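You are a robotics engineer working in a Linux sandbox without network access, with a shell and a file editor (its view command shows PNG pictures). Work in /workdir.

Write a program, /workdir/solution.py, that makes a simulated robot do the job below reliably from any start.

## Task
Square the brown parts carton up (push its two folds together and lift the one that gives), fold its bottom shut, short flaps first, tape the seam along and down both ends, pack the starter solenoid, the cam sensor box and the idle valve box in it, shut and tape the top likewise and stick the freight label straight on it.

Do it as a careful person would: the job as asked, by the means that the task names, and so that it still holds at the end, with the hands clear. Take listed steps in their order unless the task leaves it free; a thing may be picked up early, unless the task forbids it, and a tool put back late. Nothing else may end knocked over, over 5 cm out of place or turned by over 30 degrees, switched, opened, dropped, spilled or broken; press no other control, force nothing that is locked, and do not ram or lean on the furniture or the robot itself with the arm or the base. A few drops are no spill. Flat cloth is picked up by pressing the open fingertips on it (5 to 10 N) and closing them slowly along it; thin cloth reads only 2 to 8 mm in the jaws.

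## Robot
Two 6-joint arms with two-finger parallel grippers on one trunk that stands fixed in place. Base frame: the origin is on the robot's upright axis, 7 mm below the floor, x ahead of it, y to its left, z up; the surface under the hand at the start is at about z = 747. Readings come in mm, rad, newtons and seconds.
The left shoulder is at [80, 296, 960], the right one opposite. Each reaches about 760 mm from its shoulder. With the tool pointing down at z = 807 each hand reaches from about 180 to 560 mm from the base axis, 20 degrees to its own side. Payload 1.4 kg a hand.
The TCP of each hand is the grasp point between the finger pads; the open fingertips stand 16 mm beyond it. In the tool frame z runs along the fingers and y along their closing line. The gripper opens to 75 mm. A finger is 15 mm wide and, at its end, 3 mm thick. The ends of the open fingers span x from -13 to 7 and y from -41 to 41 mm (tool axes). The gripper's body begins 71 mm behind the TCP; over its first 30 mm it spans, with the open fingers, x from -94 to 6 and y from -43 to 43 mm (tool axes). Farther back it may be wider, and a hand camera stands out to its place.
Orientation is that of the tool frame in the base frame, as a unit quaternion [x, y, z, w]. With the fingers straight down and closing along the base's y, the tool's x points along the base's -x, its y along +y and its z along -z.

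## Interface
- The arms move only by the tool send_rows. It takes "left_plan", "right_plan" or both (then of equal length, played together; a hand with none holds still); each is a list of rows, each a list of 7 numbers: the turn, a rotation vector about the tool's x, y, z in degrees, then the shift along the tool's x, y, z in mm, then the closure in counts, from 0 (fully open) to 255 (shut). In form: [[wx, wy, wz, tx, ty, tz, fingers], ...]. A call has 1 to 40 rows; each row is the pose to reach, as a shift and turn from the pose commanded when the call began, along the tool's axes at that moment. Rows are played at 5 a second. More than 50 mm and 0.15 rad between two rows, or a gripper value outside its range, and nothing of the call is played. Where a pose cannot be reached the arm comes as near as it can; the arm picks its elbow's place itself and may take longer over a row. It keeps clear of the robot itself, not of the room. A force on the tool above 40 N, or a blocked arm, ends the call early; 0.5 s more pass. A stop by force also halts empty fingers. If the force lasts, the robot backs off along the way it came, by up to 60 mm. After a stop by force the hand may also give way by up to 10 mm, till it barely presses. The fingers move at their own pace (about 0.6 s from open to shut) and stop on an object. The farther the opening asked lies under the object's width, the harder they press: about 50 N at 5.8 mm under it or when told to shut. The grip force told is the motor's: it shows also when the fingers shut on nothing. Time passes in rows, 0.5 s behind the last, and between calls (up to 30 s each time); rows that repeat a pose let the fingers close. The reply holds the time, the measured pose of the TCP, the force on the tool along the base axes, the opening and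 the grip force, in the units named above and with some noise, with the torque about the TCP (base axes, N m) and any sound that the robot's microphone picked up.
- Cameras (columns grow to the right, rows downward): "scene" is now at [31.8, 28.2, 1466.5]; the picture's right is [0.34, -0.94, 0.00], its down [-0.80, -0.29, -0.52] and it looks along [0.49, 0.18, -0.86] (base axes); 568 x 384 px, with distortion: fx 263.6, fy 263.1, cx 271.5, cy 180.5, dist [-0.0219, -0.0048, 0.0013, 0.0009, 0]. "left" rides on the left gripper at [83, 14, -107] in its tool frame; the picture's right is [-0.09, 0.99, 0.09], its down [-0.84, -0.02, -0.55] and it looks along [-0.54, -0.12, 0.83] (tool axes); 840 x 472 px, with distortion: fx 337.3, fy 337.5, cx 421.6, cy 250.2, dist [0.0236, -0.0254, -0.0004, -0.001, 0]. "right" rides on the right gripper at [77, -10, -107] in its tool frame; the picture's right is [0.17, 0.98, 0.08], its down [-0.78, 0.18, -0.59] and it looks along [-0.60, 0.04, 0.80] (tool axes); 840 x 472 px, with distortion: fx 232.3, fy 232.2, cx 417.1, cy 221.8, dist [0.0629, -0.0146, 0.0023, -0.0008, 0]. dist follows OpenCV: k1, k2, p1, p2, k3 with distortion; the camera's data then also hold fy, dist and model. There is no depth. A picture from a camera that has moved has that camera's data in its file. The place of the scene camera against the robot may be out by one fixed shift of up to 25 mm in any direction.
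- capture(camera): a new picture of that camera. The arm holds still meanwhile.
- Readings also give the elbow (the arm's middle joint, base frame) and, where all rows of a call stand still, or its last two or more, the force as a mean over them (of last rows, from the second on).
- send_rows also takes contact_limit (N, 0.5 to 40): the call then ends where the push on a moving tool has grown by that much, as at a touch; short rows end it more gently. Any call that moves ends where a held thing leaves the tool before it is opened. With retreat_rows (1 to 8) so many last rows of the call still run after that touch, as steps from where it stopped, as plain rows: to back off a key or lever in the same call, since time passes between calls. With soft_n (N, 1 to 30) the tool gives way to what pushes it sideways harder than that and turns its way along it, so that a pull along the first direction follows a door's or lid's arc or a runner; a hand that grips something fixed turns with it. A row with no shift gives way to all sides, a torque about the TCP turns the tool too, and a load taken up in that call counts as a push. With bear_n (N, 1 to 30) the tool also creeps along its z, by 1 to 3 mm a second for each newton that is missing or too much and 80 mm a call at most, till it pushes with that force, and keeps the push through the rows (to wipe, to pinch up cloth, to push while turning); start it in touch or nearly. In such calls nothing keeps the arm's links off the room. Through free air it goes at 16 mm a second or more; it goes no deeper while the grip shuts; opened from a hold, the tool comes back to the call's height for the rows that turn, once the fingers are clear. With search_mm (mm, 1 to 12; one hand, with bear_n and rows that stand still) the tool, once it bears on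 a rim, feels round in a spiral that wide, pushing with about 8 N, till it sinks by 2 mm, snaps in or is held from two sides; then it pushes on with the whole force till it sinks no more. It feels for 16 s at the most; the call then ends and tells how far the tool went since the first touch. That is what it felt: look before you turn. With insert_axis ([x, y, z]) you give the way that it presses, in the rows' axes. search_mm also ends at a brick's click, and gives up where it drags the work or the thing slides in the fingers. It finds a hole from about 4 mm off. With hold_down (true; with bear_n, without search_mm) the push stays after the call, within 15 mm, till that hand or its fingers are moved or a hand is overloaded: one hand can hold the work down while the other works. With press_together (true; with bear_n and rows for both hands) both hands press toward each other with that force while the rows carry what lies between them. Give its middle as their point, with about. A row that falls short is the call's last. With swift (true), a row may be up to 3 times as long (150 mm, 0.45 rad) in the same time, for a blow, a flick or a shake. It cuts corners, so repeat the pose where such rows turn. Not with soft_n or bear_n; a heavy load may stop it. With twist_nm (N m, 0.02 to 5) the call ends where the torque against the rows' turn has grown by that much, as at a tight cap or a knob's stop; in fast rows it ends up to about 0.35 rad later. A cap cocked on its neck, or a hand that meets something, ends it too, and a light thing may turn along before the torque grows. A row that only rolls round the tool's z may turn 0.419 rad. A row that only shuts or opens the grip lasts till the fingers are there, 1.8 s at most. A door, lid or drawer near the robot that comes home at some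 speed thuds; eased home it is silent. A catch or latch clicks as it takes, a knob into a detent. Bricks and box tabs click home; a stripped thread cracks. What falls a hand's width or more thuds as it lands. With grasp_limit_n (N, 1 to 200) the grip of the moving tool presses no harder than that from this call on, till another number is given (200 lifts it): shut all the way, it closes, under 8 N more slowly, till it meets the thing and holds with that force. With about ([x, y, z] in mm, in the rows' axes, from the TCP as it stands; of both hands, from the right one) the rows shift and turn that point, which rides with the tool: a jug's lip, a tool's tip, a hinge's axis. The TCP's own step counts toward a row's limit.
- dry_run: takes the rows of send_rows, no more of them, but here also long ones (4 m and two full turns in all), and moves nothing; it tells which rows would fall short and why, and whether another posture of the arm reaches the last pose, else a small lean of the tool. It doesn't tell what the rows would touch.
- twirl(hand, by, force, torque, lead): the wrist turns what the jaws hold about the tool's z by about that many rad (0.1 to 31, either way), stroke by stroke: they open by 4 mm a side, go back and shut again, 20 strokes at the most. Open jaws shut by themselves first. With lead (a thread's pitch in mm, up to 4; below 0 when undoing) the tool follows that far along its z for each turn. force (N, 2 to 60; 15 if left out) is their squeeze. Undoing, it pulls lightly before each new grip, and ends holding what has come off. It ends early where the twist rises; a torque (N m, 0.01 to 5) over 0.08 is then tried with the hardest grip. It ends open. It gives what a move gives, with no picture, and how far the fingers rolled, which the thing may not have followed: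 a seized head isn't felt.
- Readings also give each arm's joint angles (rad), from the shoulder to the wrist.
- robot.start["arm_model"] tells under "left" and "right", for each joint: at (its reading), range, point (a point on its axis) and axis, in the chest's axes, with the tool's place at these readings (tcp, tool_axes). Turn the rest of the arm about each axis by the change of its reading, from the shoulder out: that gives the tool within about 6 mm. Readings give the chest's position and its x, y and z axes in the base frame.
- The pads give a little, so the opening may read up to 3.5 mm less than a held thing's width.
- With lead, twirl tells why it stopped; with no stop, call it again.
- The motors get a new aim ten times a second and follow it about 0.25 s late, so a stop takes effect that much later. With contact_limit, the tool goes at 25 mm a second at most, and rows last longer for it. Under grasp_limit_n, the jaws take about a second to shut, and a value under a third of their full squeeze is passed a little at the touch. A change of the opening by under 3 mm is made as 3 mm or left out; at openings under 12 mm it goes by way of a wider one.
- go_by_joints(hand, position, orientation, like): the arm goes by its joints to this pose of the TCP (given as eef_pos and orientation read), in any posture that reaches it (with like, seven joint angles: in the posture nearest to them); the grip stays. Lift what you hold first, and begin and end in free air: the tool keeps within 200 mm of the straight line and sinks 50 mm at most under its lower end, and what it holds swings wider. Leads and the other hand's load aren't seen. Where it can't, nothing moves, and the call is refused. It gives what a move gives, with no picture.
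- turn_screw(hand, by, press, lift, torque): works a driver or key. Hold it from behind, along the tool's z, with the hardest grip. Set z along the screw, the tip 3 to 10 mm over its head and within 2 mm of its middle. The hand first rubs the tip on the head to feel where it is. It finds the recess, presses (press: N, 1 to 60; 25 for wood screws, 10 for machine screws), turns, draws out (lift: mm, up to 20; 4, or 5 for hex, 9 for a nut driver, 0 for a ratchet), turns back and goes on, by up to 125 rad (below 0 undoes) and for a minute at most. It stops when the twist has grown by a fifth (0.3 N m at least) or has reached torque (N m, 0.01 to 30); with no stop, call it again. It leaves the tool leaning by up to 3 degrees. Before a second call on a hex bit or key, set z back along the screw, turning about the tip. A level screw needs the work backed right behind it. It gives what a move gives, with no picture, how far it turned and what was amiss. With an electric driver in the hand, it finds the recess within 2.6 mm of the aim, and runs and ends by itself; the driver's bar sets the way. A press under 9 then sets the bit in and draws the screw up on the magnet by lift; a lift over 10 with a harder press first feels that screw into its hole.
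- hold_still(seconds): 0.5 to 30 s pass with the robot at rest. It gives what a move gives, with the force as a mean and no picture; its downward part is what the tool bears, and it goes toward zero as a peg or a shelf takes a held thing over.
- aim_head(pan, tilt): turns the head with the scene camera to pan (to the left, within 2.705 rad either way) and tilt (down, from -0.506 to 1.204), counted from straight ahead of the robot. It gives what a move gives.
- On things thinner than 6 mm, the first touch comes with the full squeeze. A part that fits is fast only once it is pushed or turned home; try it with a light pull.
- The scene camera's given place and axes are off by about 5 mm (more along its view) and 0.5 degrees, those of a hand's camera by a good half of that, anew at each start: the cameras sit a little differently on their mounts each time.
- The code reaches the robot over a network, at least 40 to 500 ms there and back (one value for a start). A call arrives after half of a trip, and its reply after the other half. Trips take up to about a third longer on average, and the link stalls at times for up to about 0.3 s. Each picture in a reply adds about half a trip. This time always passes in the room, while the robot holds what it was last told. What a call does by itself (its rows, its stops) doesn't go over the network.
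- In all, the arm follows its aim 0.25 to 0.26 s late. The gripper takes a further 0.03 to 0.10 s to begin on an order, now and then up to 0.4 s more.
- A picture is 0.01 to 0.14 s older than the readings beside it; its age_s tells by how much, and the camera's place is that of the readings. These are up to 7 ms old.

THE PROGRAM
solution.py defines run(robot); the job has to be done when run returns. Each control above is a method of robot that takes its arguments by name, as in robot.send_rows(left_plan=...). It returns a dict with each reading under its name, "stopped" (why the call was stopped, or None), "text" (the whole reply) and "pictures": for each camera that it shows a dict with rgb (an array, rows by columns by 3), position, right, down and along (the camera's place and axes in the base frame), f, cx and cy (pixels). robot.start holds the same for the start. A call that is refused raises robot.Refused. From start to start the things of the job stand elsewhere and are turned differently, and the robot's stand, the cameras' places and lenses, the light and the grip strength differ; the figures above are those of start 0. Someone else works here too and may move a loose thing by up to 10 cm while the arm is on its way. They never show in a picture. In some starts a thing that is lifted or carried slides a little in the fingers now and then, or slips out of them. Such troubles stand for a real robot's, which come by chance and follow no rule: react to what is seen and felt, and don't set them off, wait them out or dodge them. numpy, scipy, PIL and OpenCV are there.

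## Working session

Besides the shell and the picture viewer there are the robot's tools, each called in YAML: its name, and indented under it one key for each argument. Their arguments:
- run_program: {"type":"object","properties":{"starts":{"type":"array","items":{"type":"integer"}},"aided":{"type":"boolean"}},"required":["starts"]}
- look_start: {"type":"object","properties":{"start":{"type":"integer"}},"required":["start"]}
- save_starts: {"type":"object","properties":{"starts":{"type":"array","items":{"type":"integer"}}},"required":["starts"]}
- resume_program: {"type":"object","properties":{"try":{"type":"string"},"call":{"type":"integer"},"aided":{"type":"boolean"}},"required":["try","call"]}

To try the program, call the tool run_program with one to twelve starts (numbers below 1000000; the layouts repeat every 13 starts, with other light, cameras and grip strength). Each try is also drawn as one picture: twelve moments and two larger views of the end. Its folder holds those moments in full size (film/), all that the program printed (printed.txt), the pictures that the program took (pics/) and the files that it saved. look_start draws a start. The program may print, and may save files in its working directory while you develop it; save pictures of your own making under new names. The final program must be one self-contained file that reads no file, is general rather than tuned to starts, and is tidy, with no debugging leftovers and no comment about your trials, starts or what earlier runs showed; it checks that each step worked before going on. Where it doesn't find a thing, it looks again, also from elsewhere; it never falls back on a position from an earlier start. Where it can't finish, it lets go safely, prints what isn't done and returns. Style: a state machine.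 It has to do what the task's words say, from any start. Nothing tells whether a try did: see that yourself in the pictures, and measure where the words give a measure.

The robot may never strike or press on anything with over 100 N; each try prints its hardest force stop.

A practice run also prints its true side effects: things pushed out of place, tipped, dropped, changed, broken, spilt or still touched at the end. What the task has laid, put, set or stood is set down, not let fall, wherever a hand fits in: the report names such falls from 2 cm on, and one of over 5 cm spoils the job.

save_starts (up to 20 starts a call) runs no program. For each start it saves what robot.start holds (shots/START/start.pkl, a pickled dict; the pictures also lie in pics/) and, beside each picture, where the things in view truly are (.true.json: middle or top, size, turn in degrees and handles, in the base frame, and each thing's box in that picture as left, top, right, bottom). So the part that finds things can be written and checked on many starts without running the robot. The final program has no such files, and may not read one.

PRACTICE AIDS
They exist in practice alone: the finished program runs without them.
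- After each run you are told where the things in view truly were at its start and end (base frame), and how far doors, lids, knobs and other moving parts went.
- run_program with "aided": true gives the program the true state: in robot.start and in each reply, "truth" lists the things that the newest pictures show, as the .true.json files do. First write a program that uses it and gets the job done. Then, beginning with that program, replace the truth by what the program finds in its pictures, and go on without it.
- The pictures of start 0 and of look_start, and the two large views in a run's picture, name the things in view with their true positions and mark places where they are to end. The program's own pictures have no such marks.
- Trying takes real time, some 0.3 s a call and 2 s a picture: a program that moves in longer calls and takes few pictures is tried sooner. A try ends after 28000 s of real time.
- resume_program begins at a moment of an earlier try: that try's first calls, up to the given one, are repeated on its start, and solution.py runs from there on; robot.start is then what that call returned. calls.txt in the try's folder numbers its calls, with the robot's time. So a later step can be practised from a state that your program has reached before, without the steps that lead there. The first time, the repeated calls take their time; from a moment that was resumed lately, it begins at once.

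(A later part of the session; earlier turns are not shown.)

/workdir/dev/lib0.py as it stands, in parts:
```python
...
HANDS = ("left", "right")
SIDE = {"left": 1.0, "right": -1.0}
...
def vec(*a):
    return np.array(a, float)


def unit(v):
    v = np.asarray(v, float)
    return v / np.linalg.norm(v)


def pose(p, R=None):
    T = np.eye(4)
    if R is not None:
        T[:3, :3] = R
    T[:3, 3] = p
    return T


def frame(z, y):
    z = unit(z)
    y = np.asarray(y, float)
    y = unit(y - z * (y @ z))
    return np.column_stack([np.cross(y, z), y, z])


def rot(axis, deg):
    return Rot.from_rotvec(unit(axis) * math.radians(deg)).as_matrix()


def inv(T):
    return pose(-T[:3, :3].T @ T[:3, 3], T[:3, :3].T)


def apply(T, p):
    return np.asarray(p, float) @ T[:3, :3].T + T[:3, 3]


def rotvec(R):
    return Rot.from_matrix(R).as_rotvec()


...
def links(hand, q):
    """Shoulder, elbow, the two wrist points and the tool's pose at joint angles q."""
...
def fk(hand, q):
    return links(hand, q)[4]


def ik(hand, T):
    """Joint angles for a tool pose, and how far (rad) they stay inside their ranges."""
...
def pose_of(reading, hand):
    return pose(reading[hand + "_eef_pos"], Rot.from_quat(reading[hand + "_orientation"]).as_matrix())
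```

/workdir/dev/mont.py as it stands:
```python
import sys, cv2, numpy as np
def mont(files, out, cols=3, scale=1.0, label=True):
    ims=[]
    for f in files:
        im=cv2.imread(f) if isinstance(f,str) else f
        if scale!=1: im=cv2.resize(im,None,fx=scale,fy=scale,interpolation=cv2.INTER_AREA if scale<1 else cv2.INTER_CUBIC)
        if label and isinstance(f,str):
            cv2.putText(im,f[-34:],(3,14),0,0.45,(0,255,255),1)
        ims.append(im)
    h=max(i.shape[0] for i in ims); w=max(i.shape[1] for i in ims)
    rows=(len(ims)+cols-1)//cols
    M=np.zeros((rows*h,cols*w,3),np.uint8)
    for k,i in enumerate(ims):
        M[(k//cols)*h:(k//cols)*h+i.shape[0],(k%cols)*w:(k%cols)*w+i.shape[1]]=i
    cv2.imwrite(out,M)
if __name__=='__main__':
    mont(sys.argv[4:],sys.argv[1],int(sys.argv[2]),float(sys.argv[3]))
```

```bash
cd /workdir; cat > dev/e2.py <<'E'
def look_pose(hand,target,d,dist,zmin):
    d=unit(d); cam=np.asarray(target,float)-d*dist
    v=unit([-0.33,0,0.95]); best=None
    A=frame(v,[0,1,0])
    for a in range(0,360,10):
        B=rot(d,a)@frame(d,[0.1,1,0.05])
        R=B@A.T
        T=pose(cam-R@vec(81,10*SIDE[hand],-107),R)
        q,m=ik(hand,T)
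        low=apply(T,[[0,45,16],[0,-45,16],[-94,45,-70],[-94,-45,-70],[100,0,-100]])[:,2].min()
        sc=min(m,0.2)+low/1000
        if m>0.02 and low>zmin and (best is None or sc>best[0]): best=(sc,T)
    return best and best[1]
def run(robot):
    def go(h,T):
        try:
            robot.go_by_joints(hand=h,position=T[:3,3].tolist(),orientation=Rot.from_matrix(T[:3,:3]).as_quat().tolist()); return True
        except robot.Refused as e:
            print('refused',h,T[:3,3],e)
    D=frame([0,0,-1],[0,1,0])
    go('left',pose([250,520,1000],D))
    for tgt,d,dist in [([500,-480,760],[0,0,-1],250),([570,-530,760],[0.2,0,-1],190),([570,-530,760],[0.3,0.8,-1],190),([570,-530,760],[0.1,1.5,-1],200),([570,-530,760],[0.3,-0.8,-1],190),([570,-530,760],[1,0.6,-1],190),([570,-530,760],[1,0,-0.7],200),([440,-470,760],[0.5,0,-1],190),([440,-470,760],[0.3,0.8,-1],190),([570,-530,760],[-0.3,0.5,-1],190)]:
        T=look_pose('right',tgt,d,dist,805)
        if T is None: print('none',tgt,d); continue
        go('right',pose([430,-500,950],D))
        if go('right',T): robot.capture(camera='right')
    go('right',pose([430,-500,950],D))
    for tgt,d,dist in [([776,-247,865],[1,0,-0.4],250),([790,-180,900],[1,0,-0.4],165),([790,-310,900],[1,0,-0.4],165),([755,-247,800],[1,0,-0.5],190)]:
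        T=look_pose('right',tgt,d,dist,780)
        if T is None: print('none',tgt,d); continue
        if go('right',T): robot.capture(camera='right')
    go('right',pose([330,-400,950],D))
    for tgt,d,dist in [([549,137,808],[0.2,0,-1],190),([520,125,800],[1,0.3,-0.5],190),([530,137,800],[0.4,-1,-0.4],200)]:
        T=look_pose('left',tgt,d,dist,815)
        if T is None: print('none',tgt,d); continue
        go('left',pose([380,250,950],D))
        if go('left',T): robot.capture(camera='left')
    go('left',pose([250,520,1000],D))
    robot.aim_head(pan=0,tilt=0.8)
    for z,y in [([0.3,1,0.4],[-1,0.3,0]),([0.3,1,0.4],[-0.7,0,-0.7]),([0.3,1,0.4],[-0.7,0,0.7])]:
        if go('right',pose([270,70,1260],frame(z,y))):
            robot.capture(camera='scene')
            robot.send_rows(right_plan=[[0,0,0,0,0,0,255]])
            robot.capture(camera='scene')
            robot.send_rows(right_plan=[[0,0,0,0,0,0,0]])
E
cat dev/lib0.py dev/e2.py > solution.py
```

```text
(no output)
```

run_program:
  starts: [8]
  aided: true

```text
start 8: the program ran to its end; ended at 55 s after 58 calls; force stops 0; side effects: none; picture: runs/004_start8/film.png
truly, at the start (base frame, mm): brown parts carton middle [378.0, -123.0, 734.0], turned -96.0 degrees; starter solenoid middle [320.0, 281.0, 756.0], turned 68.0 degrees; brown parts carton inside top [334.0, -118.0, 816.0], turned -96.0 degrees; cam sensor box middle [309.0, 148.0, 752.0], turned 46.0 degrees; idle valve box middle [412.0, 137.0, 757.0], turned 110.0 degrees; freight label middle [549.0, 137.0, 808.0], turned -69.0 degrees; brown parts carton left wall middle [382.0, -88.0, 741.0], turned to 2.0 degrees (shut 90.0, open 0.0); brown parts carton front bottom flap middle [287.0, -113.0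, 734.0], turned to 0.0 degrees (shut 90.0, open 0.0); brown parts carton left bottom flap middle [295.0, -79.0, 741.0], turned to 0.0 degrees (shut 90.0, open 0.0); brown parts carton back wall middle [362.0, -282.0, 744.0], turned to 178.0 degrees (shut 90.0, open 0.0); brown parts carton front top flap middle [469.0, -132.0, 734.0], turned to 0.0 degrees (shut 90.0, open 0.0); brown parts carton left top flap middle [469.0, -97.0, 741.0], turned to 0.0 degrees (shut 90.0, open 0.0); brown parts carton back bottom flap middle [271.0, -272.0, 744.0], turned to 0.0 degrees (shut 90.0, open 0.0); brown parts carton back top flap middle [453.0, -291.0, 744.0], turned to 0.0 degrees (shut 90.0, open 0.0); label feeder middle [574.0, 146.0, 770.0], turned -69.0 degrees; red tape gun middle [470.0, -464.0, 761.0], turned -20.0 degrees
truly, at the end (base frame, mm): brown parts carton middle [378.0, -123.0, 734.0], turned -96.0 degrees; starter solenoid middle [320.0, 281.0, 756.0], turned 68.0 degrees; brown parts carton inside top [334.0, -118.0, 816.0], turned -96.0 degrees; cam sensor box middle [309.0, 148.0, 752.0], turned 46.0 degrees; idle valve box middle [412.0, 137.0, 757.0], turned 110.0 degrees; freight label middle [549.0, 137.0, 808.0], turned -69.0 degrees
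truly, parts that move: brown parts carton left wall turns from 90 (shut) to 0 (open) degrees: 2 at the start, 2 to 2 on the way, 2 at the end; brown parts carton front bottom flap turns from 90 (shut) to 0 (open) degrees: 0 at the start, 0 to 0 on the way, 0 at the end; brown parts carton left bottom flap turns from 90 (shut) to 0 (open) degrees: 0 at the start, 0 to 0 on the way, 0 at the end; brown parts carton back wall turns from 90 (shut) to 0 (open) degrees: 178 at the start, 178 to 178 on the way, 178 at the end; brown parts carton front top flap turns from 90 (shut) to 0 (open) degrees: 0 at the start, 0 to 0 on the way, 0 at the end; brown parts carton left top flap turns from 90 (shut) to 0 (open) degrees: 0 at the start, 0 to 0 on the way, 0 at the end; brown parts carton back bottom flap turns from 90 (shut) to 0 (open) degrees: 0 at the start, 0 to 0 on the way, 0 at the end; brown parts carton back top flap turns from 90 (shut) to 0 (open) degrees: 0 at the start, 0 to 0 on the way, 0 at the end
none [570, -530, 760] [0.2, 0, -1]
none [570, -530, 760] [0.1, 1.5, -1]
none [570, -530, 760] [-0.3, 0.5, -1]
```

```bash
cd /workdir; ls runs/004_start8/pics/*.png | tr '\n' ' '; F=($(ls runs/004_start8/pics/*right.png)); python3 dev/mont.py /tmp/m.jpg 2 1 ${F[@]:1:7};  python3 - <<'E'
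import cv2,glob,sys
sys.path.insert(0,'dev')
from mont import mont
F=sorted(glob.glob('runs/004_start8/pics/*right.png'))[8:12]
mont([cv2.imread(f)[::-1,::-1].copy() for f in F],'/tmp/a.jpg',2)
E
```

```text
runs/004_start8/pics/000_left.png runs/004_start8/pics/000_right.png runs/004_start8/pics/000_scene.png runs/004_start8/pics/004_right.png runs/004_start8/pics/008_right.png runs/004_start8/pics/011_right.png runs/004_start8/pics/015_right.png runs/004_start8/pics/018_right.png runs/004_start8/pics/022_right.png runs/004_start8/pics/025_right.png runs/004_start8/pics/029_right.png runs/004_start8/pics/031_right.png runs/004_start8/pics/033_right.png runs/004_start8/pics/036_right.png runs/004_start8/pics/040_left.png runs/004_start8/pics/044_left.png runs/004_start8/pics/047_left.png runs/004_start8/pics/052_scene.png runs/004_start8/pics/054_scene.png runs/004_start8/pics/057_scene.png runs/004_start8/pics/059_scene.png runs/004_start8/pics/062_scene.png runs/004_start8/pics/064_scene.png 
```

View /tmp/m.jpg

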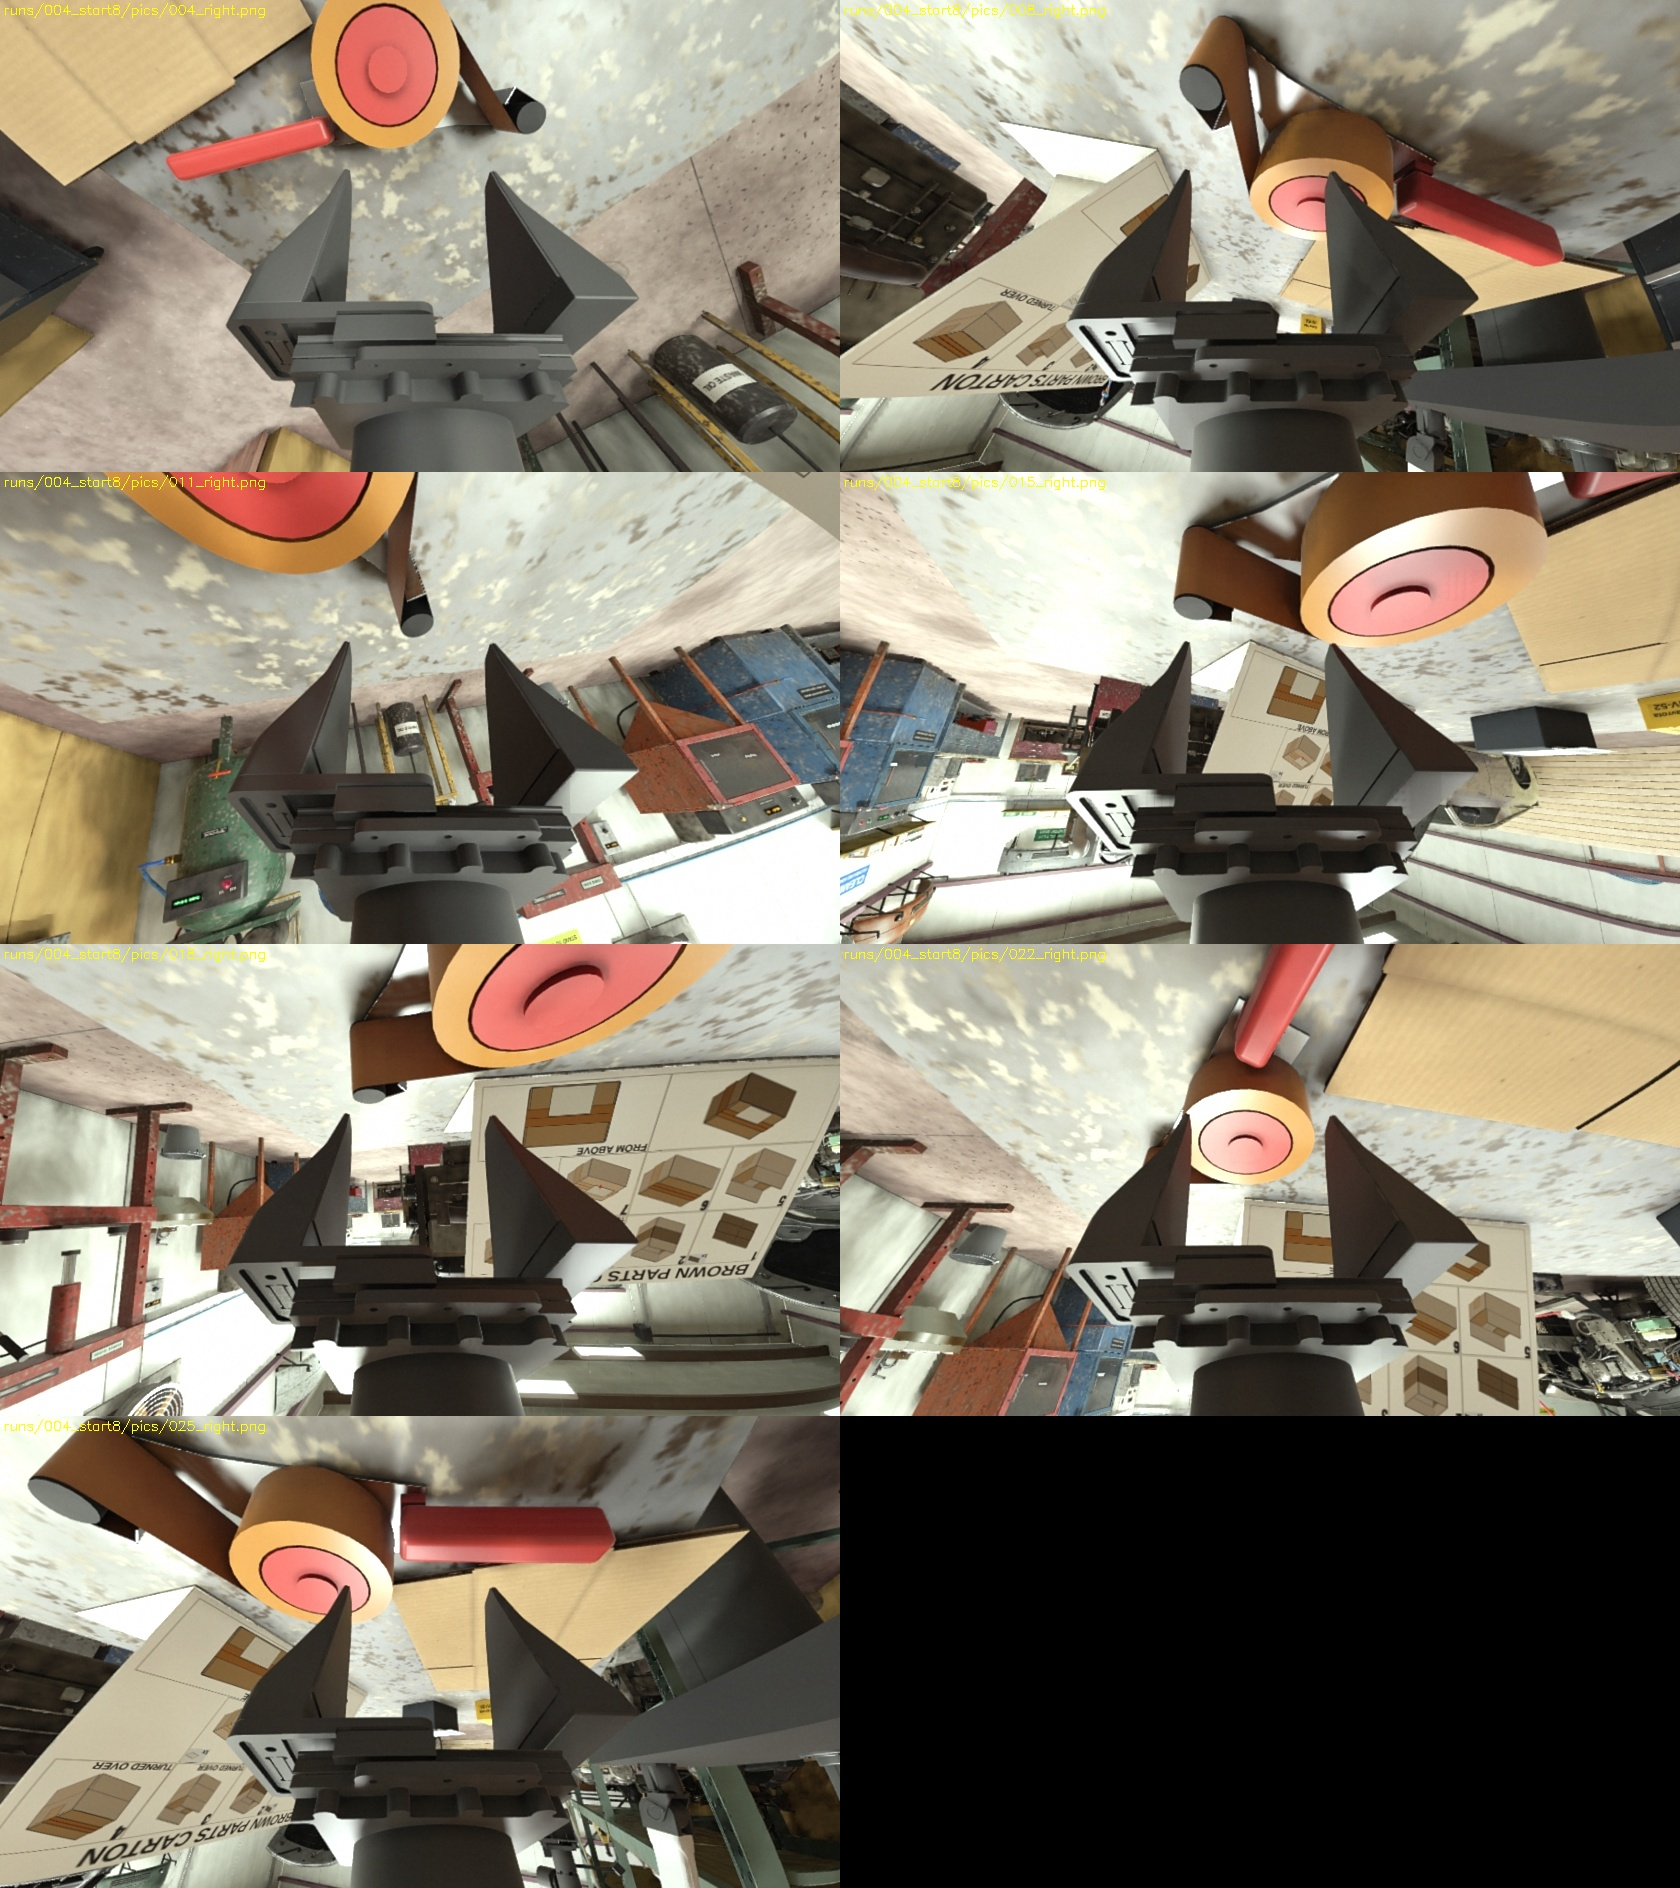

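View /tmp/a.jpg

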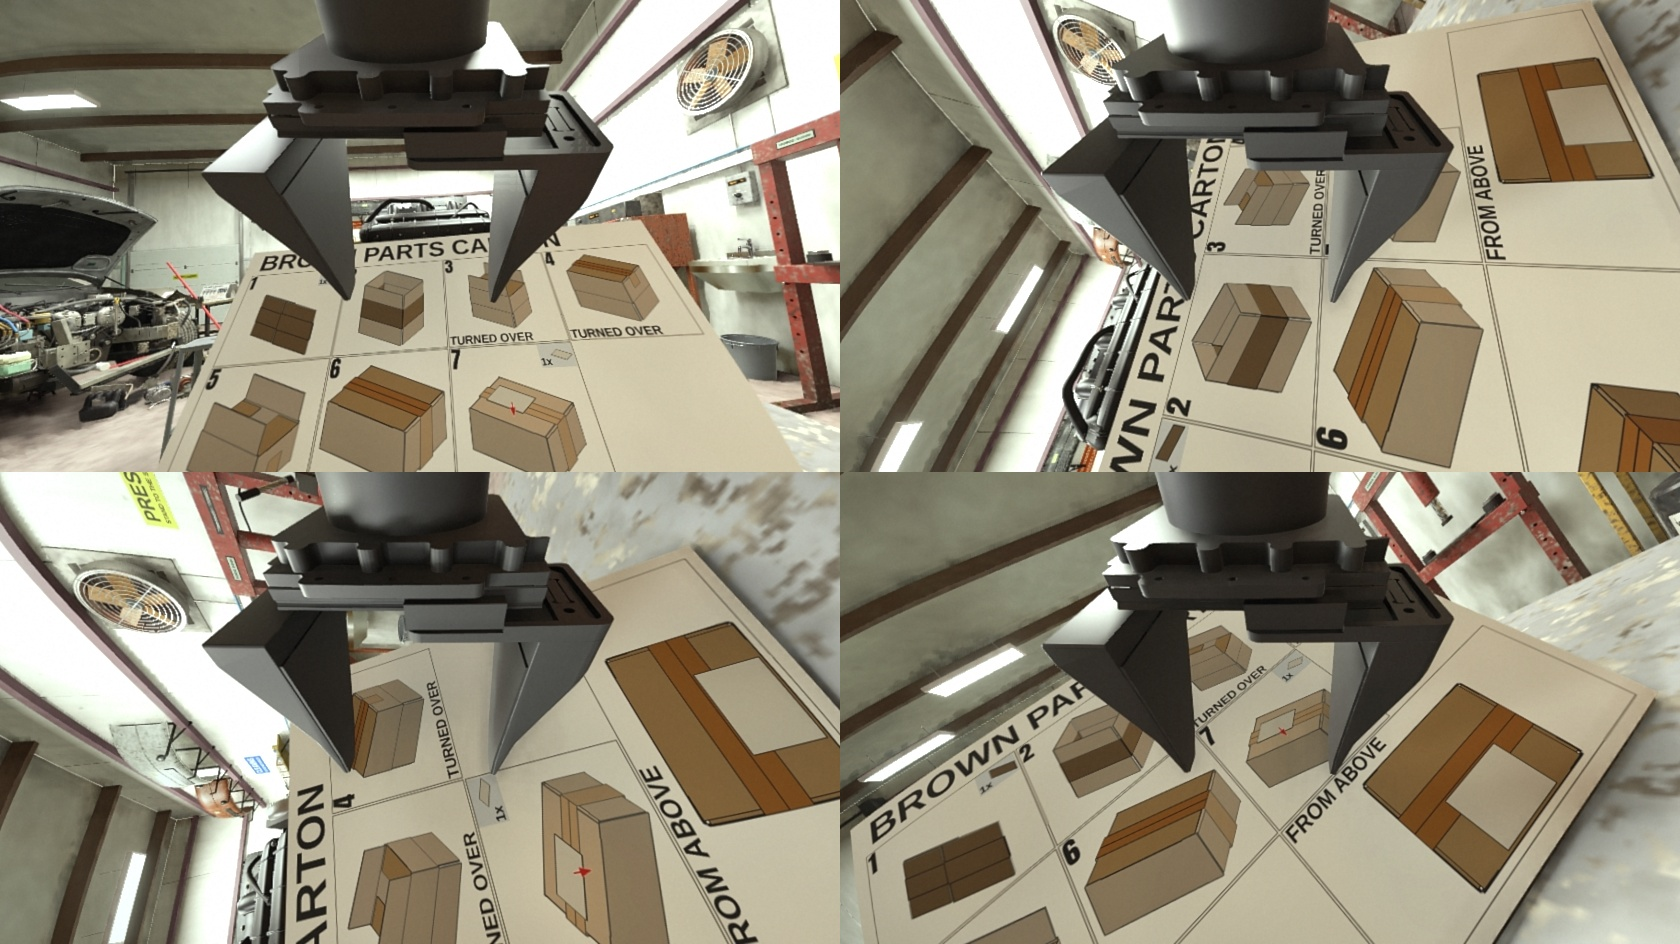

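```bash
cd /workdir; python3 - <<'E'
import cv2,glob,sys
sys.path.insert(0,'dev')
from mont import mont
d='runs/004_start8/pics/'
def crop(f,x,y,w,h,W=560):
    im=cv2.imread(f)[y:y+h,x:x+w]; return cv2.resize(im,None,fx=W/w,fy=W/w,interpolation=cv2.INTER_CUBIC)
mont([crop(d+'004_right.png',420,40,140,110),crop(d+'008_right.png',310,5,170,134),crop(d+'025_right.png',15,0,240,188),
 crop(d+'040_left.png',200,0,440,340),crop(d+'044_left.png',200,0,440,340),crop(d+'047_left.png',200,0,440,340)],'/tmp/a.jpg',3)
mont([crop(d+'%03d_scene.png'%k,120,60,400,270) for k in (52,57,62,54,59,64)],'/tmp/m.jpg',3)
E
```

```text
(no output)
```

View /tmp/a.jpg

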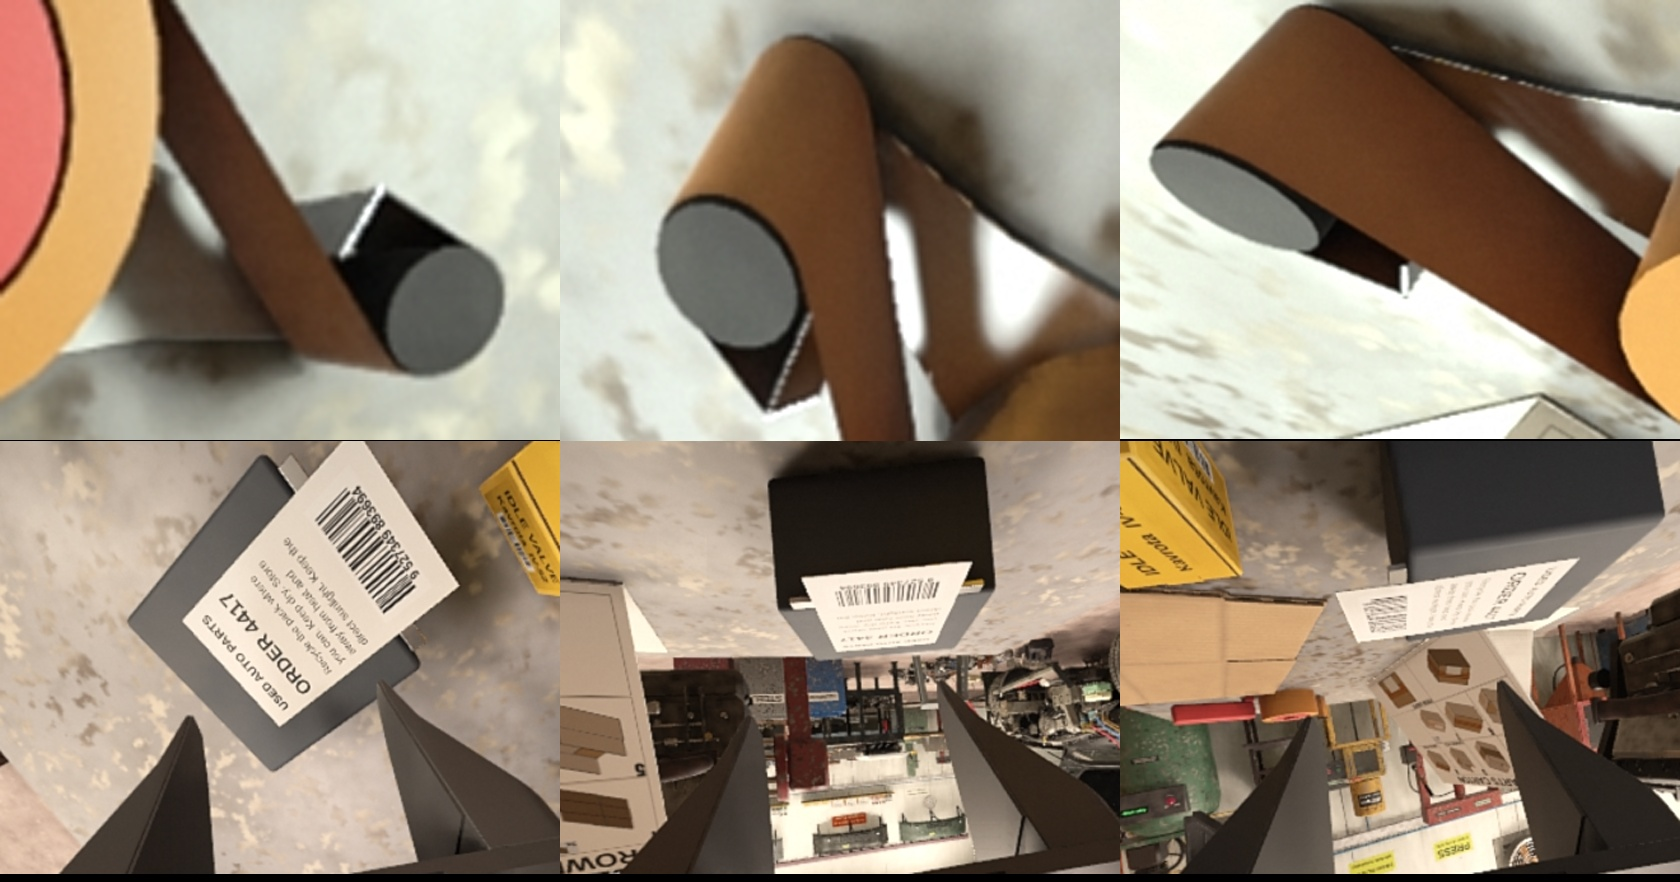

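View /tmp/m.jpg

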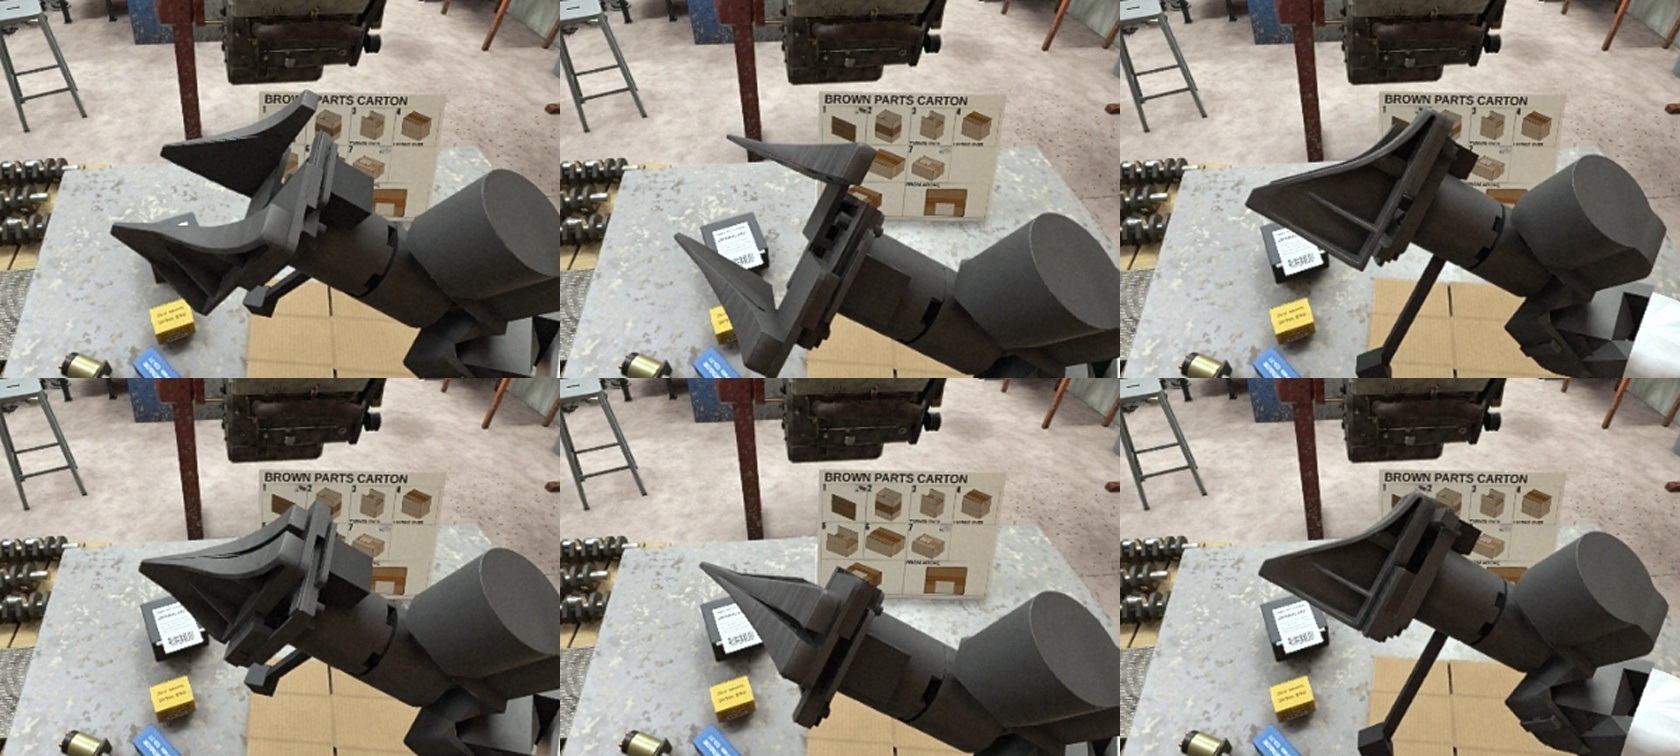

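```bash
cd /workdir; cat > dev/vis0.py <<'E'
class View:
    """A picture with its lens and its place."""

    def __init__(self, pic):
        self.rgb = np.ascontiguousarray(pic["rgb"])
        self.K = np.array([[pic["f"], 0, pic["cx"]], [0, pic.get("fy", pic["f"]), pic["cy"]], [0, 0, 1.0]])
        self.dist = np.array(pic.get("dist", np.zeros(5)), float)
        u, _, vt = np.linalg.svd(np.column_stack([pic["right"], pic["down"], pic["along"]]))
        self.T = pose(pic["position"], u @ vt)
        self.h, self.w = self.rgb.shape[:2]

    def project(self, points, T=None):
        c = apply(inv(self.T if T is None else T), points)
        z = np.maximum(c[..., 2], 1e-3)
        x, y = c[..., 0] / z, c[..., 1] / z
        k1, k2, p1, p2, k3 = self.dist
        r2 = np.minimum(x * x + y * y, self.reach ** 2)
        g = 1 + r2 * (k1 + r2 * (k2 + r2 * k3))
        u = x * g + 2 * p1 * x * y + p2 * (r2 + 2 * x * x)
        v = y * g + p1 * (r2 + 2 * y * y) + 2 * p2 * x * y
        out = np.stack([self.K[0, 0] * u + self.K[0, 2], self.K[1, 1] * v + self.K[1, 2]], -1)
        return np.where((x * x + y * y > self.reach ** 2)[..., None], -1e4, out)

    @property
    def reach(self):
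        r = np.linspace(0, 2.6, 131)
        k1, k2, _, _, k3 = self.dist
        bad = np.nonzero(1 + 3 * k1 * r ** 2 + 5 * k2 * r ** 4 + 7 * k3 * r ** 6 < 0.35)[0]
        return r[bad[0]] if len(bad) else r[-1]

    def rays(self, pixels):
        px = np.asarray(pixels, float)
        xy = cv2.undistortPoints(px.reshape(-1, 1, 2), self.K, self.dist).reshape(px.shape)
        return np.concatenate([xy, np.ones(px.shape[:-1] + (1,))], -1) @ self.T[:3, :3].T

    def on_level(self, pixels, z):
        d = self.rays(pixels)
        return self.T[:3, 3] + d * ((z - self.T[2, 3]) / d[..., 2:])

    def sample(self, points, image=None):
        px = self.project(points).astype(np.float32)
        return cv2.remap(self.rgb if image is None else image, px[..., 0], px[..., 1], cv2.INTER_LINEAR)
E
cat > dev/dv.py <<'E'
import json,glob,sys,pickle,os
sys.path.insert(0,'/workdir/dev')
from mont import mont
np.set_printoptions(precision=2,suppress=True,linewidth=170)
def loadpic(f):
    d=json.load(open(f[:-4]+'.json')); d['rgb']=cv2.imread(f)[...,::-1]; return d
def load(f): return View(loadpic(f))
def grid(x0,x1,y0,y1,z,s):
    X,Y=np.meshgrid(np.arange(x1,x0,-s),np.arange(y1,y0,-s),indexing='ij'); return np.dstack([X,Y,np.full(X.shape,z)]).astype(float)
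def save(f,rgb): cv2.imwrite(f,np.ascontiguousarray(rgb[...,::-1]) if rgb.ndim==3 else rgb)
E
cat > /tmp/t.py <<'E'
for f in ('lib0','vis0','dv'): exec(open(f'dev/{f}.py').read())
from scipy.optimize import least_squares
import itertools
def corners(t):
    c=np.array(t['centre']); s=np.array(t['size'])/2
    return c+(np.array(list(itertools.product([-1,1],repeat=3)))*s)@rot(UP,t['yaw']).T
for s in range(13):
    d=pickle.load(open(f'shots/{s}/start.pkl','rb'))
    for c in ('scene','left','right'):
        v=View(d['pictures'][c]); th=[t for t in json.load(open(f'shots/{s}/pics/000_{c}.true.json'))['things'] if 'box' in t and 'size' in t and t['name']!='leaflet']
        th=[t for t in th if t['box'][0]>0 and t['box'][1]>0 and t['box'][2]<v.w-1 and t['box'][3]<v.h-1]
        if len(th)<3: continue
        ref=v.T[:3,3] if c=='scene' else np.array(d[c+'_eef_pos'])
        def res(x):
            T=pose(ref+x[:3],Rot.from_rotvec(np.radians(x[3:])).as_matrix())@pose(-ref)@v.T
            return np.concatenate([np.r_[(p:=v.project(corners(t),T)).min(0),p.max(0)]-t['box'] for t in th]+[x[:3]/40])
        r=least_squares(res,np.zeros(6),loss='soft_l1')
        print(s,c,len(th),r.x,'res',np.abs(res(np.zeros(6))).mean().round(1),np.abs(r.fun).mean().round(1))
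E
python3 /tmp/t.py; python3 -c "import cv2,scipy,numpy;print(cv2.__version__,scipy.__version__,numpy.__version__)"; python3 -c "import mujoco" ; python3 -c "import matplotlib"; which gcc
```

```text
0 scene 5 [-3.1  12.19 29.53 -2.59  0.67 -0.31] res 3.2 1.7
0 left 5 [16.22 23.03 29.88 -3.98  6.18 -4.54] res 5.5 3.0
0 right 5 [-12.67 -40.43  97.15  -5.52   7.2   -4.97] res 17.2 5.9
1 scene 5 [-46.31  69.97  10.8   -3.3   -0.34  -3.43] res 6.2 2.3
1 left 5 [-7.94  8.72 -2.36  1.17  1.73 -1.38] res 6.6 1.4
1 right 5 [-30.37  24.81  53.54  -3.1   -4.27  -0.08] res 13.6 2.3
2 scene 5 [ 53.79 113.31  54.56  -6.11   4.74  -4.72] res 5.4 3.5
2 left 4 [-8.13 36.4  47.15 -1.89  4.53 -1.73] res 8.9 1.6
2 right 3 [-86.75  17.82  11.34  -6.31  -3.67  -5.76] res 8.8 3.0
3 scene 5 [ 13.79 -11.23  35.56   1.52   2.73   0.45] res 3.8 1.2
3 left 6 [18.13 26.67 19.74 -6.28  2.75 -0.74] res 6.3 2.6
3 right 4 [-12.35   2.91  20.86  -4.93   0.52   0.36] res 14.6 9.0
4 scene 4 [ 17.71 -48.11  31.63   2.05   2.95   0.75] res 3.9 1.3
4 left 4 [ -31.64   35.99 -130.8   -17.43   -6.05   -1.17] res 18.0 10.1
4 right 3 [  6.16 -44.26  -5.78   5.52   3.41   4.04] res 9.1 2.5
5 scene 4 [-4.23 -6.41 37.16 -0.58  1.7  -1.09] res 3.4 1.0
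5 left 5 [ 7.22  9.63 25.86  0.05  4.38 -2.59] res 3.9 2.6
5 right 4 [  5.83  77.05 122.56 -16.62   5.58   1.02] res 9.7 8.0
6 scene 3 [-5.17 -1.5  20.4  -1.15  1.6  -0.11] res 3.6 0.9
6 left 3 [ 5.21 19.46 23.54 -0.76  3.96  2.26] res 6.9 1.2
7 scene 4 [ 27.74 -10.99   9.84   0.33   1.62   0.01] res 2.1 1.1
7 left 4 [44.27 58.76 -0.2  -1.45  4.4  -7.1 ] res 11.8 4.2
7 right 3 [-2.1  -0.8   3.09 -1.43 -1.32 -3.42] res 13.0 1.6
8 scene 6 [-14.71   5.01 -17.77   0.39  -0.87  -0.73] res 3.6 2.7
8 left 5 [11.75  6.85 20.75 -3.17 -0.12  5.7 ] res 14.4 4.4
8 right 4 [-13.67   5.65  27.69  -2.06  -4.58  -1.96] res 12.2 3.4
9 scene 5 [-28.49  -4.67   9.03   0.61  -0.19  -0.07] res 4.7 2.3
9 left 6 [ 4.48 24.81 19.94 -7.4   4.34  1.54] res 6.3 3.1
9 right 5 [-22.66   0.73   1.87   2.26  -7.73  -0.82] res 10.8 4.0
10 scene 5 [-53.57 -22.03   4.17   0.78  -3.34  -1.31] res 2.6 1.7
10 left 6 [ -9.7   46.52   0.59 -10.12   3.68   0.14] res 11.5 3.2
10 right 5 [-1.26 -2.39  6.53 -4.53 -2.05  2.57] res 10.7 2.6
11 scene 4 [ 5.86 -9.67 20.77 -0.78  1.72  0.44] res 3.3 1.1
11 left 4 [-10.4   31.18  51.94  -0.28   4.13  -1.67] res 7.3 2.1
11 right 3 [-22.04 -78.68  48.23   2.04   6.58  -7.95] res 18.6 4.1
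12 scene 5 [-31.19 -30.33  46.58   2.55   0.91  -0.53] res 3.5 1.7
12 left 6 [-10.26  32.19   8.78  -5.81  -0.31   0.15] res 9.0 6.3
12 right 5 [-26.34   0.91 156.84 -10.46   6.04  -0.95] res 6.7 5.1
4.12.0 1.16.1 2.3.5Traceback (most recent call last):
  File "<string>", line 1, in <module>
    import matplotlib
ModuleNotFoundError: No module named 'matplotlib'
which: no gcc in (/usr/local/sbin:/usr/local/bin:/usr/sbin:/usr/bin:/sbin:/bin)
```

```bash
cd /workdir; cat >> dev/dv.py <<'E'
from scipy.optimize import least_squares
def norm_tex(v,G,s):
    g=cv2.cvtColor(v.rgb,cv2.COLOR_RGB2GRAY).astype(np.float32)
    im=v.sample(G,np.log(g+10)); ok=v.sample(G,np.ones_like(g))>0.99
    im=cv2.GaussianBlur(im,(0,0),2.0/s)-cv2.GaussianBlur(im,(0,0),10/s)
    return im,cv2.erode(ok.astype(np.uint8),np.ones((9,9)))>0
def register(v,ref,z,pivot,s=1.5,iters=(45,14,6),box=(200,800,-750,450)):
    G=grid(*box,z,s); A,oa=norm_tex(ref,G,s); T0=v.T.copy(); x=np.zeros(6); h=int(27/s)
    mk=lambda x: pose(pivot+x[:3],Rot.from_rotvec(np.radians(x[3:])).as_matrix())@pose(-pivot)@T0
    for S in iters:
        S=int(S/s); B,ob=norm_tex(v,G,s); P=[];Q=[]
        for i in range(h+S,G.shape[0]-h-S,h):
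            for j in range(h+S,G.shape[1]-h-S,h):
                if not ob[i-h:i+h,j-h:j+h].all(): continue
                m=cv2.matchTemplate(A[i-h-S:i+h+S,j-h-S:j+h+S],B[i-h:i+h,j-h:j+h],cv2.TM_CCOEFF_NORMED)
                _,mx,_,(b,a)=cv2.minMaxLoc(m)
                if mx<0.6 or not(0<a<2*S and 0<b<2*S): continue
                da=0.5*(m[a-1,b]-m[a+1,b])/(m[a-1,b]-2*mx+m[a+1,b]); db=0.5*(m[a,b-1]-m[a,b+1])/(m[a,b-1]-2*mx+m[a,b+1])
                P.append(G[i,j]-s*vec(a-S+da,b-S+db,0)); Q.append(v.project(G[i,j]))
        if len(P)<8: v.T=T0; return None
        P=np.array(P);Q=np.array(Q)
        for fs in (8,3,1):
            r=least_squares(lambda x:np.r_[(v.project(P,mk(x))-Q).ravel(),x[:3]/30],x,loss='cauchy',f_scale=fs); x=r.x
        v.T=mk(x)
    e=np.linalg.norm(r.fun[:-3].reshape(-1,2),axis=1)
    return x,len(P),int((e<1.5).sum())
E
cat > /tmp/t.py <<'E'
for f in ('lib0','vis0','dv'): exec(open(f'dev/{f}.py').read())
ref=load('runs/003_start8/pics/004_scene.png')
d=pickle.load(open('shots/8/start.pkl','rb'))
G=grid(200,800,-750,450,741,1.0); im=ref.sample(G).copy()
# true carton outline
c=vec(378,-123,734); R=rot(UP,-96)
for a in (-115,275):
  for b in (-130,130):
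    p=c+R@vec(a,b,0); cv2.circle(im,(int(450-p[1]),int(800-p[0])),3,(255,0,0),1)
save('/tmp/a.jpg',im)
for f in sorted(glob.glob('runs/00[34]_start8/pics/*t.png')):
    h='left' if 'left' in f else 'right'
    v=load(f); mount=inv(pose_of(d,h))@View(d['pictures'][h]).T
    T=v.T@inv(mount)
    r=register(v,ref,732.5,T[:3,3])
    if r and r[2]>10: print(f[5:8],f[-13:],ik(h,T)[0],r,'tool',T[:3,:3].T@r[0][3:])
E
python3 /tmp/t.py
```

```text
003 000_right.png [0.38 0.39 1.48 1.28 1.57 0.38] (array([ 24.27, -12.74,   6.48,   2.39,  -1.3 ,   0.54]), 157, 80) tool [-2.39 -1.29 -0.57]
003 /010_left.png [ 0.22  0.62  1.49  0.83  1.52 -0.06] (array([ 5.72, -0.76, 10.28, -0.92, -4.47,  7.75]), 76, 65) tool [-1.98 -4.8  -7.34]
003 014_right.png [-0.35  0.81  1.06  1.25  1.57 -0.36] (array([ 17.26, -15.36,   6.88,  -0.92,  -3.92,   0.29]), 111, 106) tool [ 0.95 -3.92 -0.27]
003 016_right.png [-0.36  0.81  1.06  1.25  1.57 -0.36] (array([ 16.61, -15.6 ,   6.78,  -0.97,  -3.9 ,   0.2 ]), 111, 107) tool [ 0.98 -3.9  -0.19]
003 018_right.png [-0.36  0.81  1.06  1.25  1.57 -0.36] (array([ 16.59, -15.83,   6.68,  -0.96,  -3.88,   0.2 ]), 114, 108) tool [ 0.97 -3.88 -0.18]
003 020_right.png [-0.28  1.02  0.81  1.31  1.57 -1.84] (array([ 16.19, -12.23,  10.28,  -0.56,  -3.18,   0.02]), 34, 28) tool [ 3.18  0.54 -0.02]
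004 000_right.png [0.38 0.39 1.48 1.28 1.57 0.38] (array([ 24.27, -12.74,   6.48,   2.39,  -1.3 ,   0.54]), 157, 80) tool [-2.39 -1.29 -0.57]
004 004_right.png [-0.68  0.88  1.04  1.24  1.24  1.51] (array([  5.26, -23.98,   7.97,  -1.6 ,  -2.84,   0.49]), 44, 40) tool [-2.91  0.35 -1.52]
004 008_right.png [-0.5   1.08  0.77  1.23  1.17 -1.99] (array([ 14.34, -15.52,  11.09,  -1.14,  -2.88,   0.33]), 104, 101) tool [ 2.64  0.73 -1.48]
004 011_right.png [-0.42  1.02  0.87  0.91  1.78  0.98] (array([ 12.78, -17.76,  14.16,  -0.7 ,  -2.92,  -0.2 ]), 50, 45) tool [-2.59 -1.18  0.97]
004 015_right.png [-0.51  0.99  0.96  0.89  1.13 -1.01] (array([ 15.04, -16.63,  10.83,  -1.15,  -3.13,   0.19]), 75, 71) tool [ 2.2  -2.06 -1.44]
004 018_right.png [-0.51  0.77  1.43  0.4   1.25 -0.34] (array([ 12.67, -19.25,  12.31,  -1.11,  -3.34,   0.04]), 24, 20) tool [ 0.57 -3.38 -0.79]
004 022_right.png [-0.35  0.7   1.44  0.86  1.55 -0.41] (array([ 15.7 , -15.93,   8.1 ,  -0.97,  -3.62,  -0.06]), 78, 74) tool [ 1.17 -3.56  0.02]
004 025_right.png [-0.49  0.67  1.52  1.02  1.21 -1.69] (array([ 20.05, -25.68,  -6.68,   0.64,  -3.77,   1.07]), 37, 31) tool [ 2.64 -1.96 -2.21]
004 /040_left.png [0.07 0.96 0.94 1.13 1.26 1.34] (array([19.24,  3.97,  5.4 ,  0.46, -2.44,  7.24]), 33, 32) tool [ 4.03 -2.42 -6.04]
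004 /047_left.png [ 0.06  0.5   1.81  0.35  0.8  -0.94] (array([ 0.61,  4.45, 13.09,  0.39, -0.55,  5.87]), 68, 53) tool [-4.94  0.24 -3.23]
```

View /tmp/a.jpg

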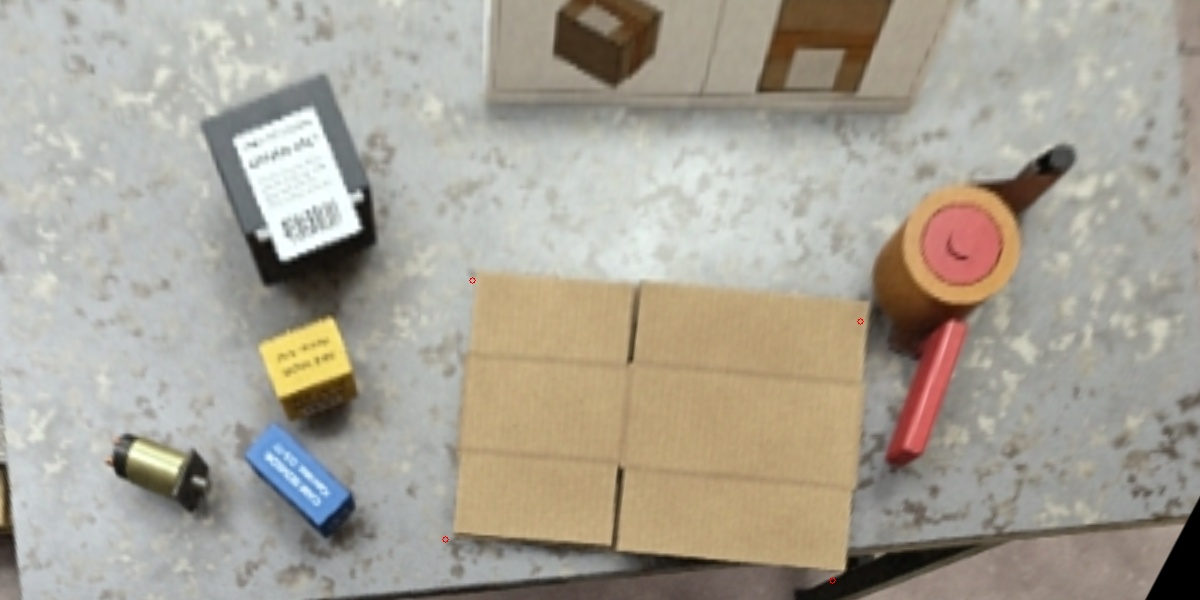

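```bash
cd /workdir; cat > dev/e3.py <<'E'
import pickle
def run(robot):
    rng=np.random.default_rng(1)
    cmd={h:pose_of(robot.start,h) for h in HANDS}; log=[]
    def sync(h,T):
        r=robot.go_by_joints(hand=h,position=T[:3,3].tolist(),orientation=Rot.from_matrix(T[:3,:3]).as_quat().tolist()); cmd[h]=T; return r
    def go(h,q):
        q0=ik(h,cmd[h])[0]
        for n in range(3,41):
            Ts=[fk(h,q0+(q-q0)*k/n) for k in range(n+1)]
            if all(np.linalg.norm(a[:3,3]-b[:3,3])<45 and np.linalg.norm(rotvec(a[:3,:3].T@b[:3,:3]))<0.14 for a,b in zip(Ts,Ts[1:])): break
        else: return
        if min(low(T) for T in Ts)<850: return
        rows=[]
        for T in Ts[1:]+[Ts[-1]]*3:
            D=inv(cmd[h])@T; rows.append([*np.degrees(rotvec(D[:3,:3])).tolist(),*D[:3,3].tolist(),0])
        r=robot.send_rows(**{h+'_plan':rows}); cmd[h]=Ts[-1]
        if r['stopped']: print(r['stopped']); r=sync(h,cmd[h])
        return r
    def low(T): return apply(T,[[0,45,16],[0,-45,16],[-94,45,-70],[-94,-45,-70],[100,0,-100]])[:,2].min()
    def cap(c,**k):
        r=robot.capture(camera=c); log.append(dict(k,cam=c,r=r))
    D=frame([0,0,-1],[0,1,0])
    park={h:pose([150,580*SIDE[h],1000],D) for h in HANDS}
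    for h in HANDS: sync(h,park[h])
    for pan,tilt in ((0.4,1.1),(-0.4,0.9),(0,1.0)):
        robot.aim_head(pan=pan,tilt=tilt); cap('scene')
    for h in HANDS:
        k=0
        while k<36:
            q=rng.uniform([-0.3,-0.2,0.6,0.0,0.8,-1.9],[0.9,1.2,2.2,1.48,2.3,1.9]); T=fk(h,q)
            if not 860<low(T)<1080 or T[0,3]>560 or T[0,3]<220 or links(h,q)[3][0]>560: continue
            c=apply(T,[81,0,-107]); d=T[:3,:3]@vec(-0.3,0,0.95)
            if d[2]>-0.65: continue
            p=c+d*(740-c[2])/d[2]
            if not(330<p[0]<650 and -550<p[1]<330): continue
            r=go(h,q)
            if r is None: continue
            cap(h,q=q,move=r); k+=1
        sync(h,park[h])
    pickle.dump(log,open('log.pkl','wb'))
    print([k for k in log[-1]['r']], [k for k in log[-1]['move']])
E
cat dev/lib0.py dev/e3.py > solution.py
```

```text
(no output)
```

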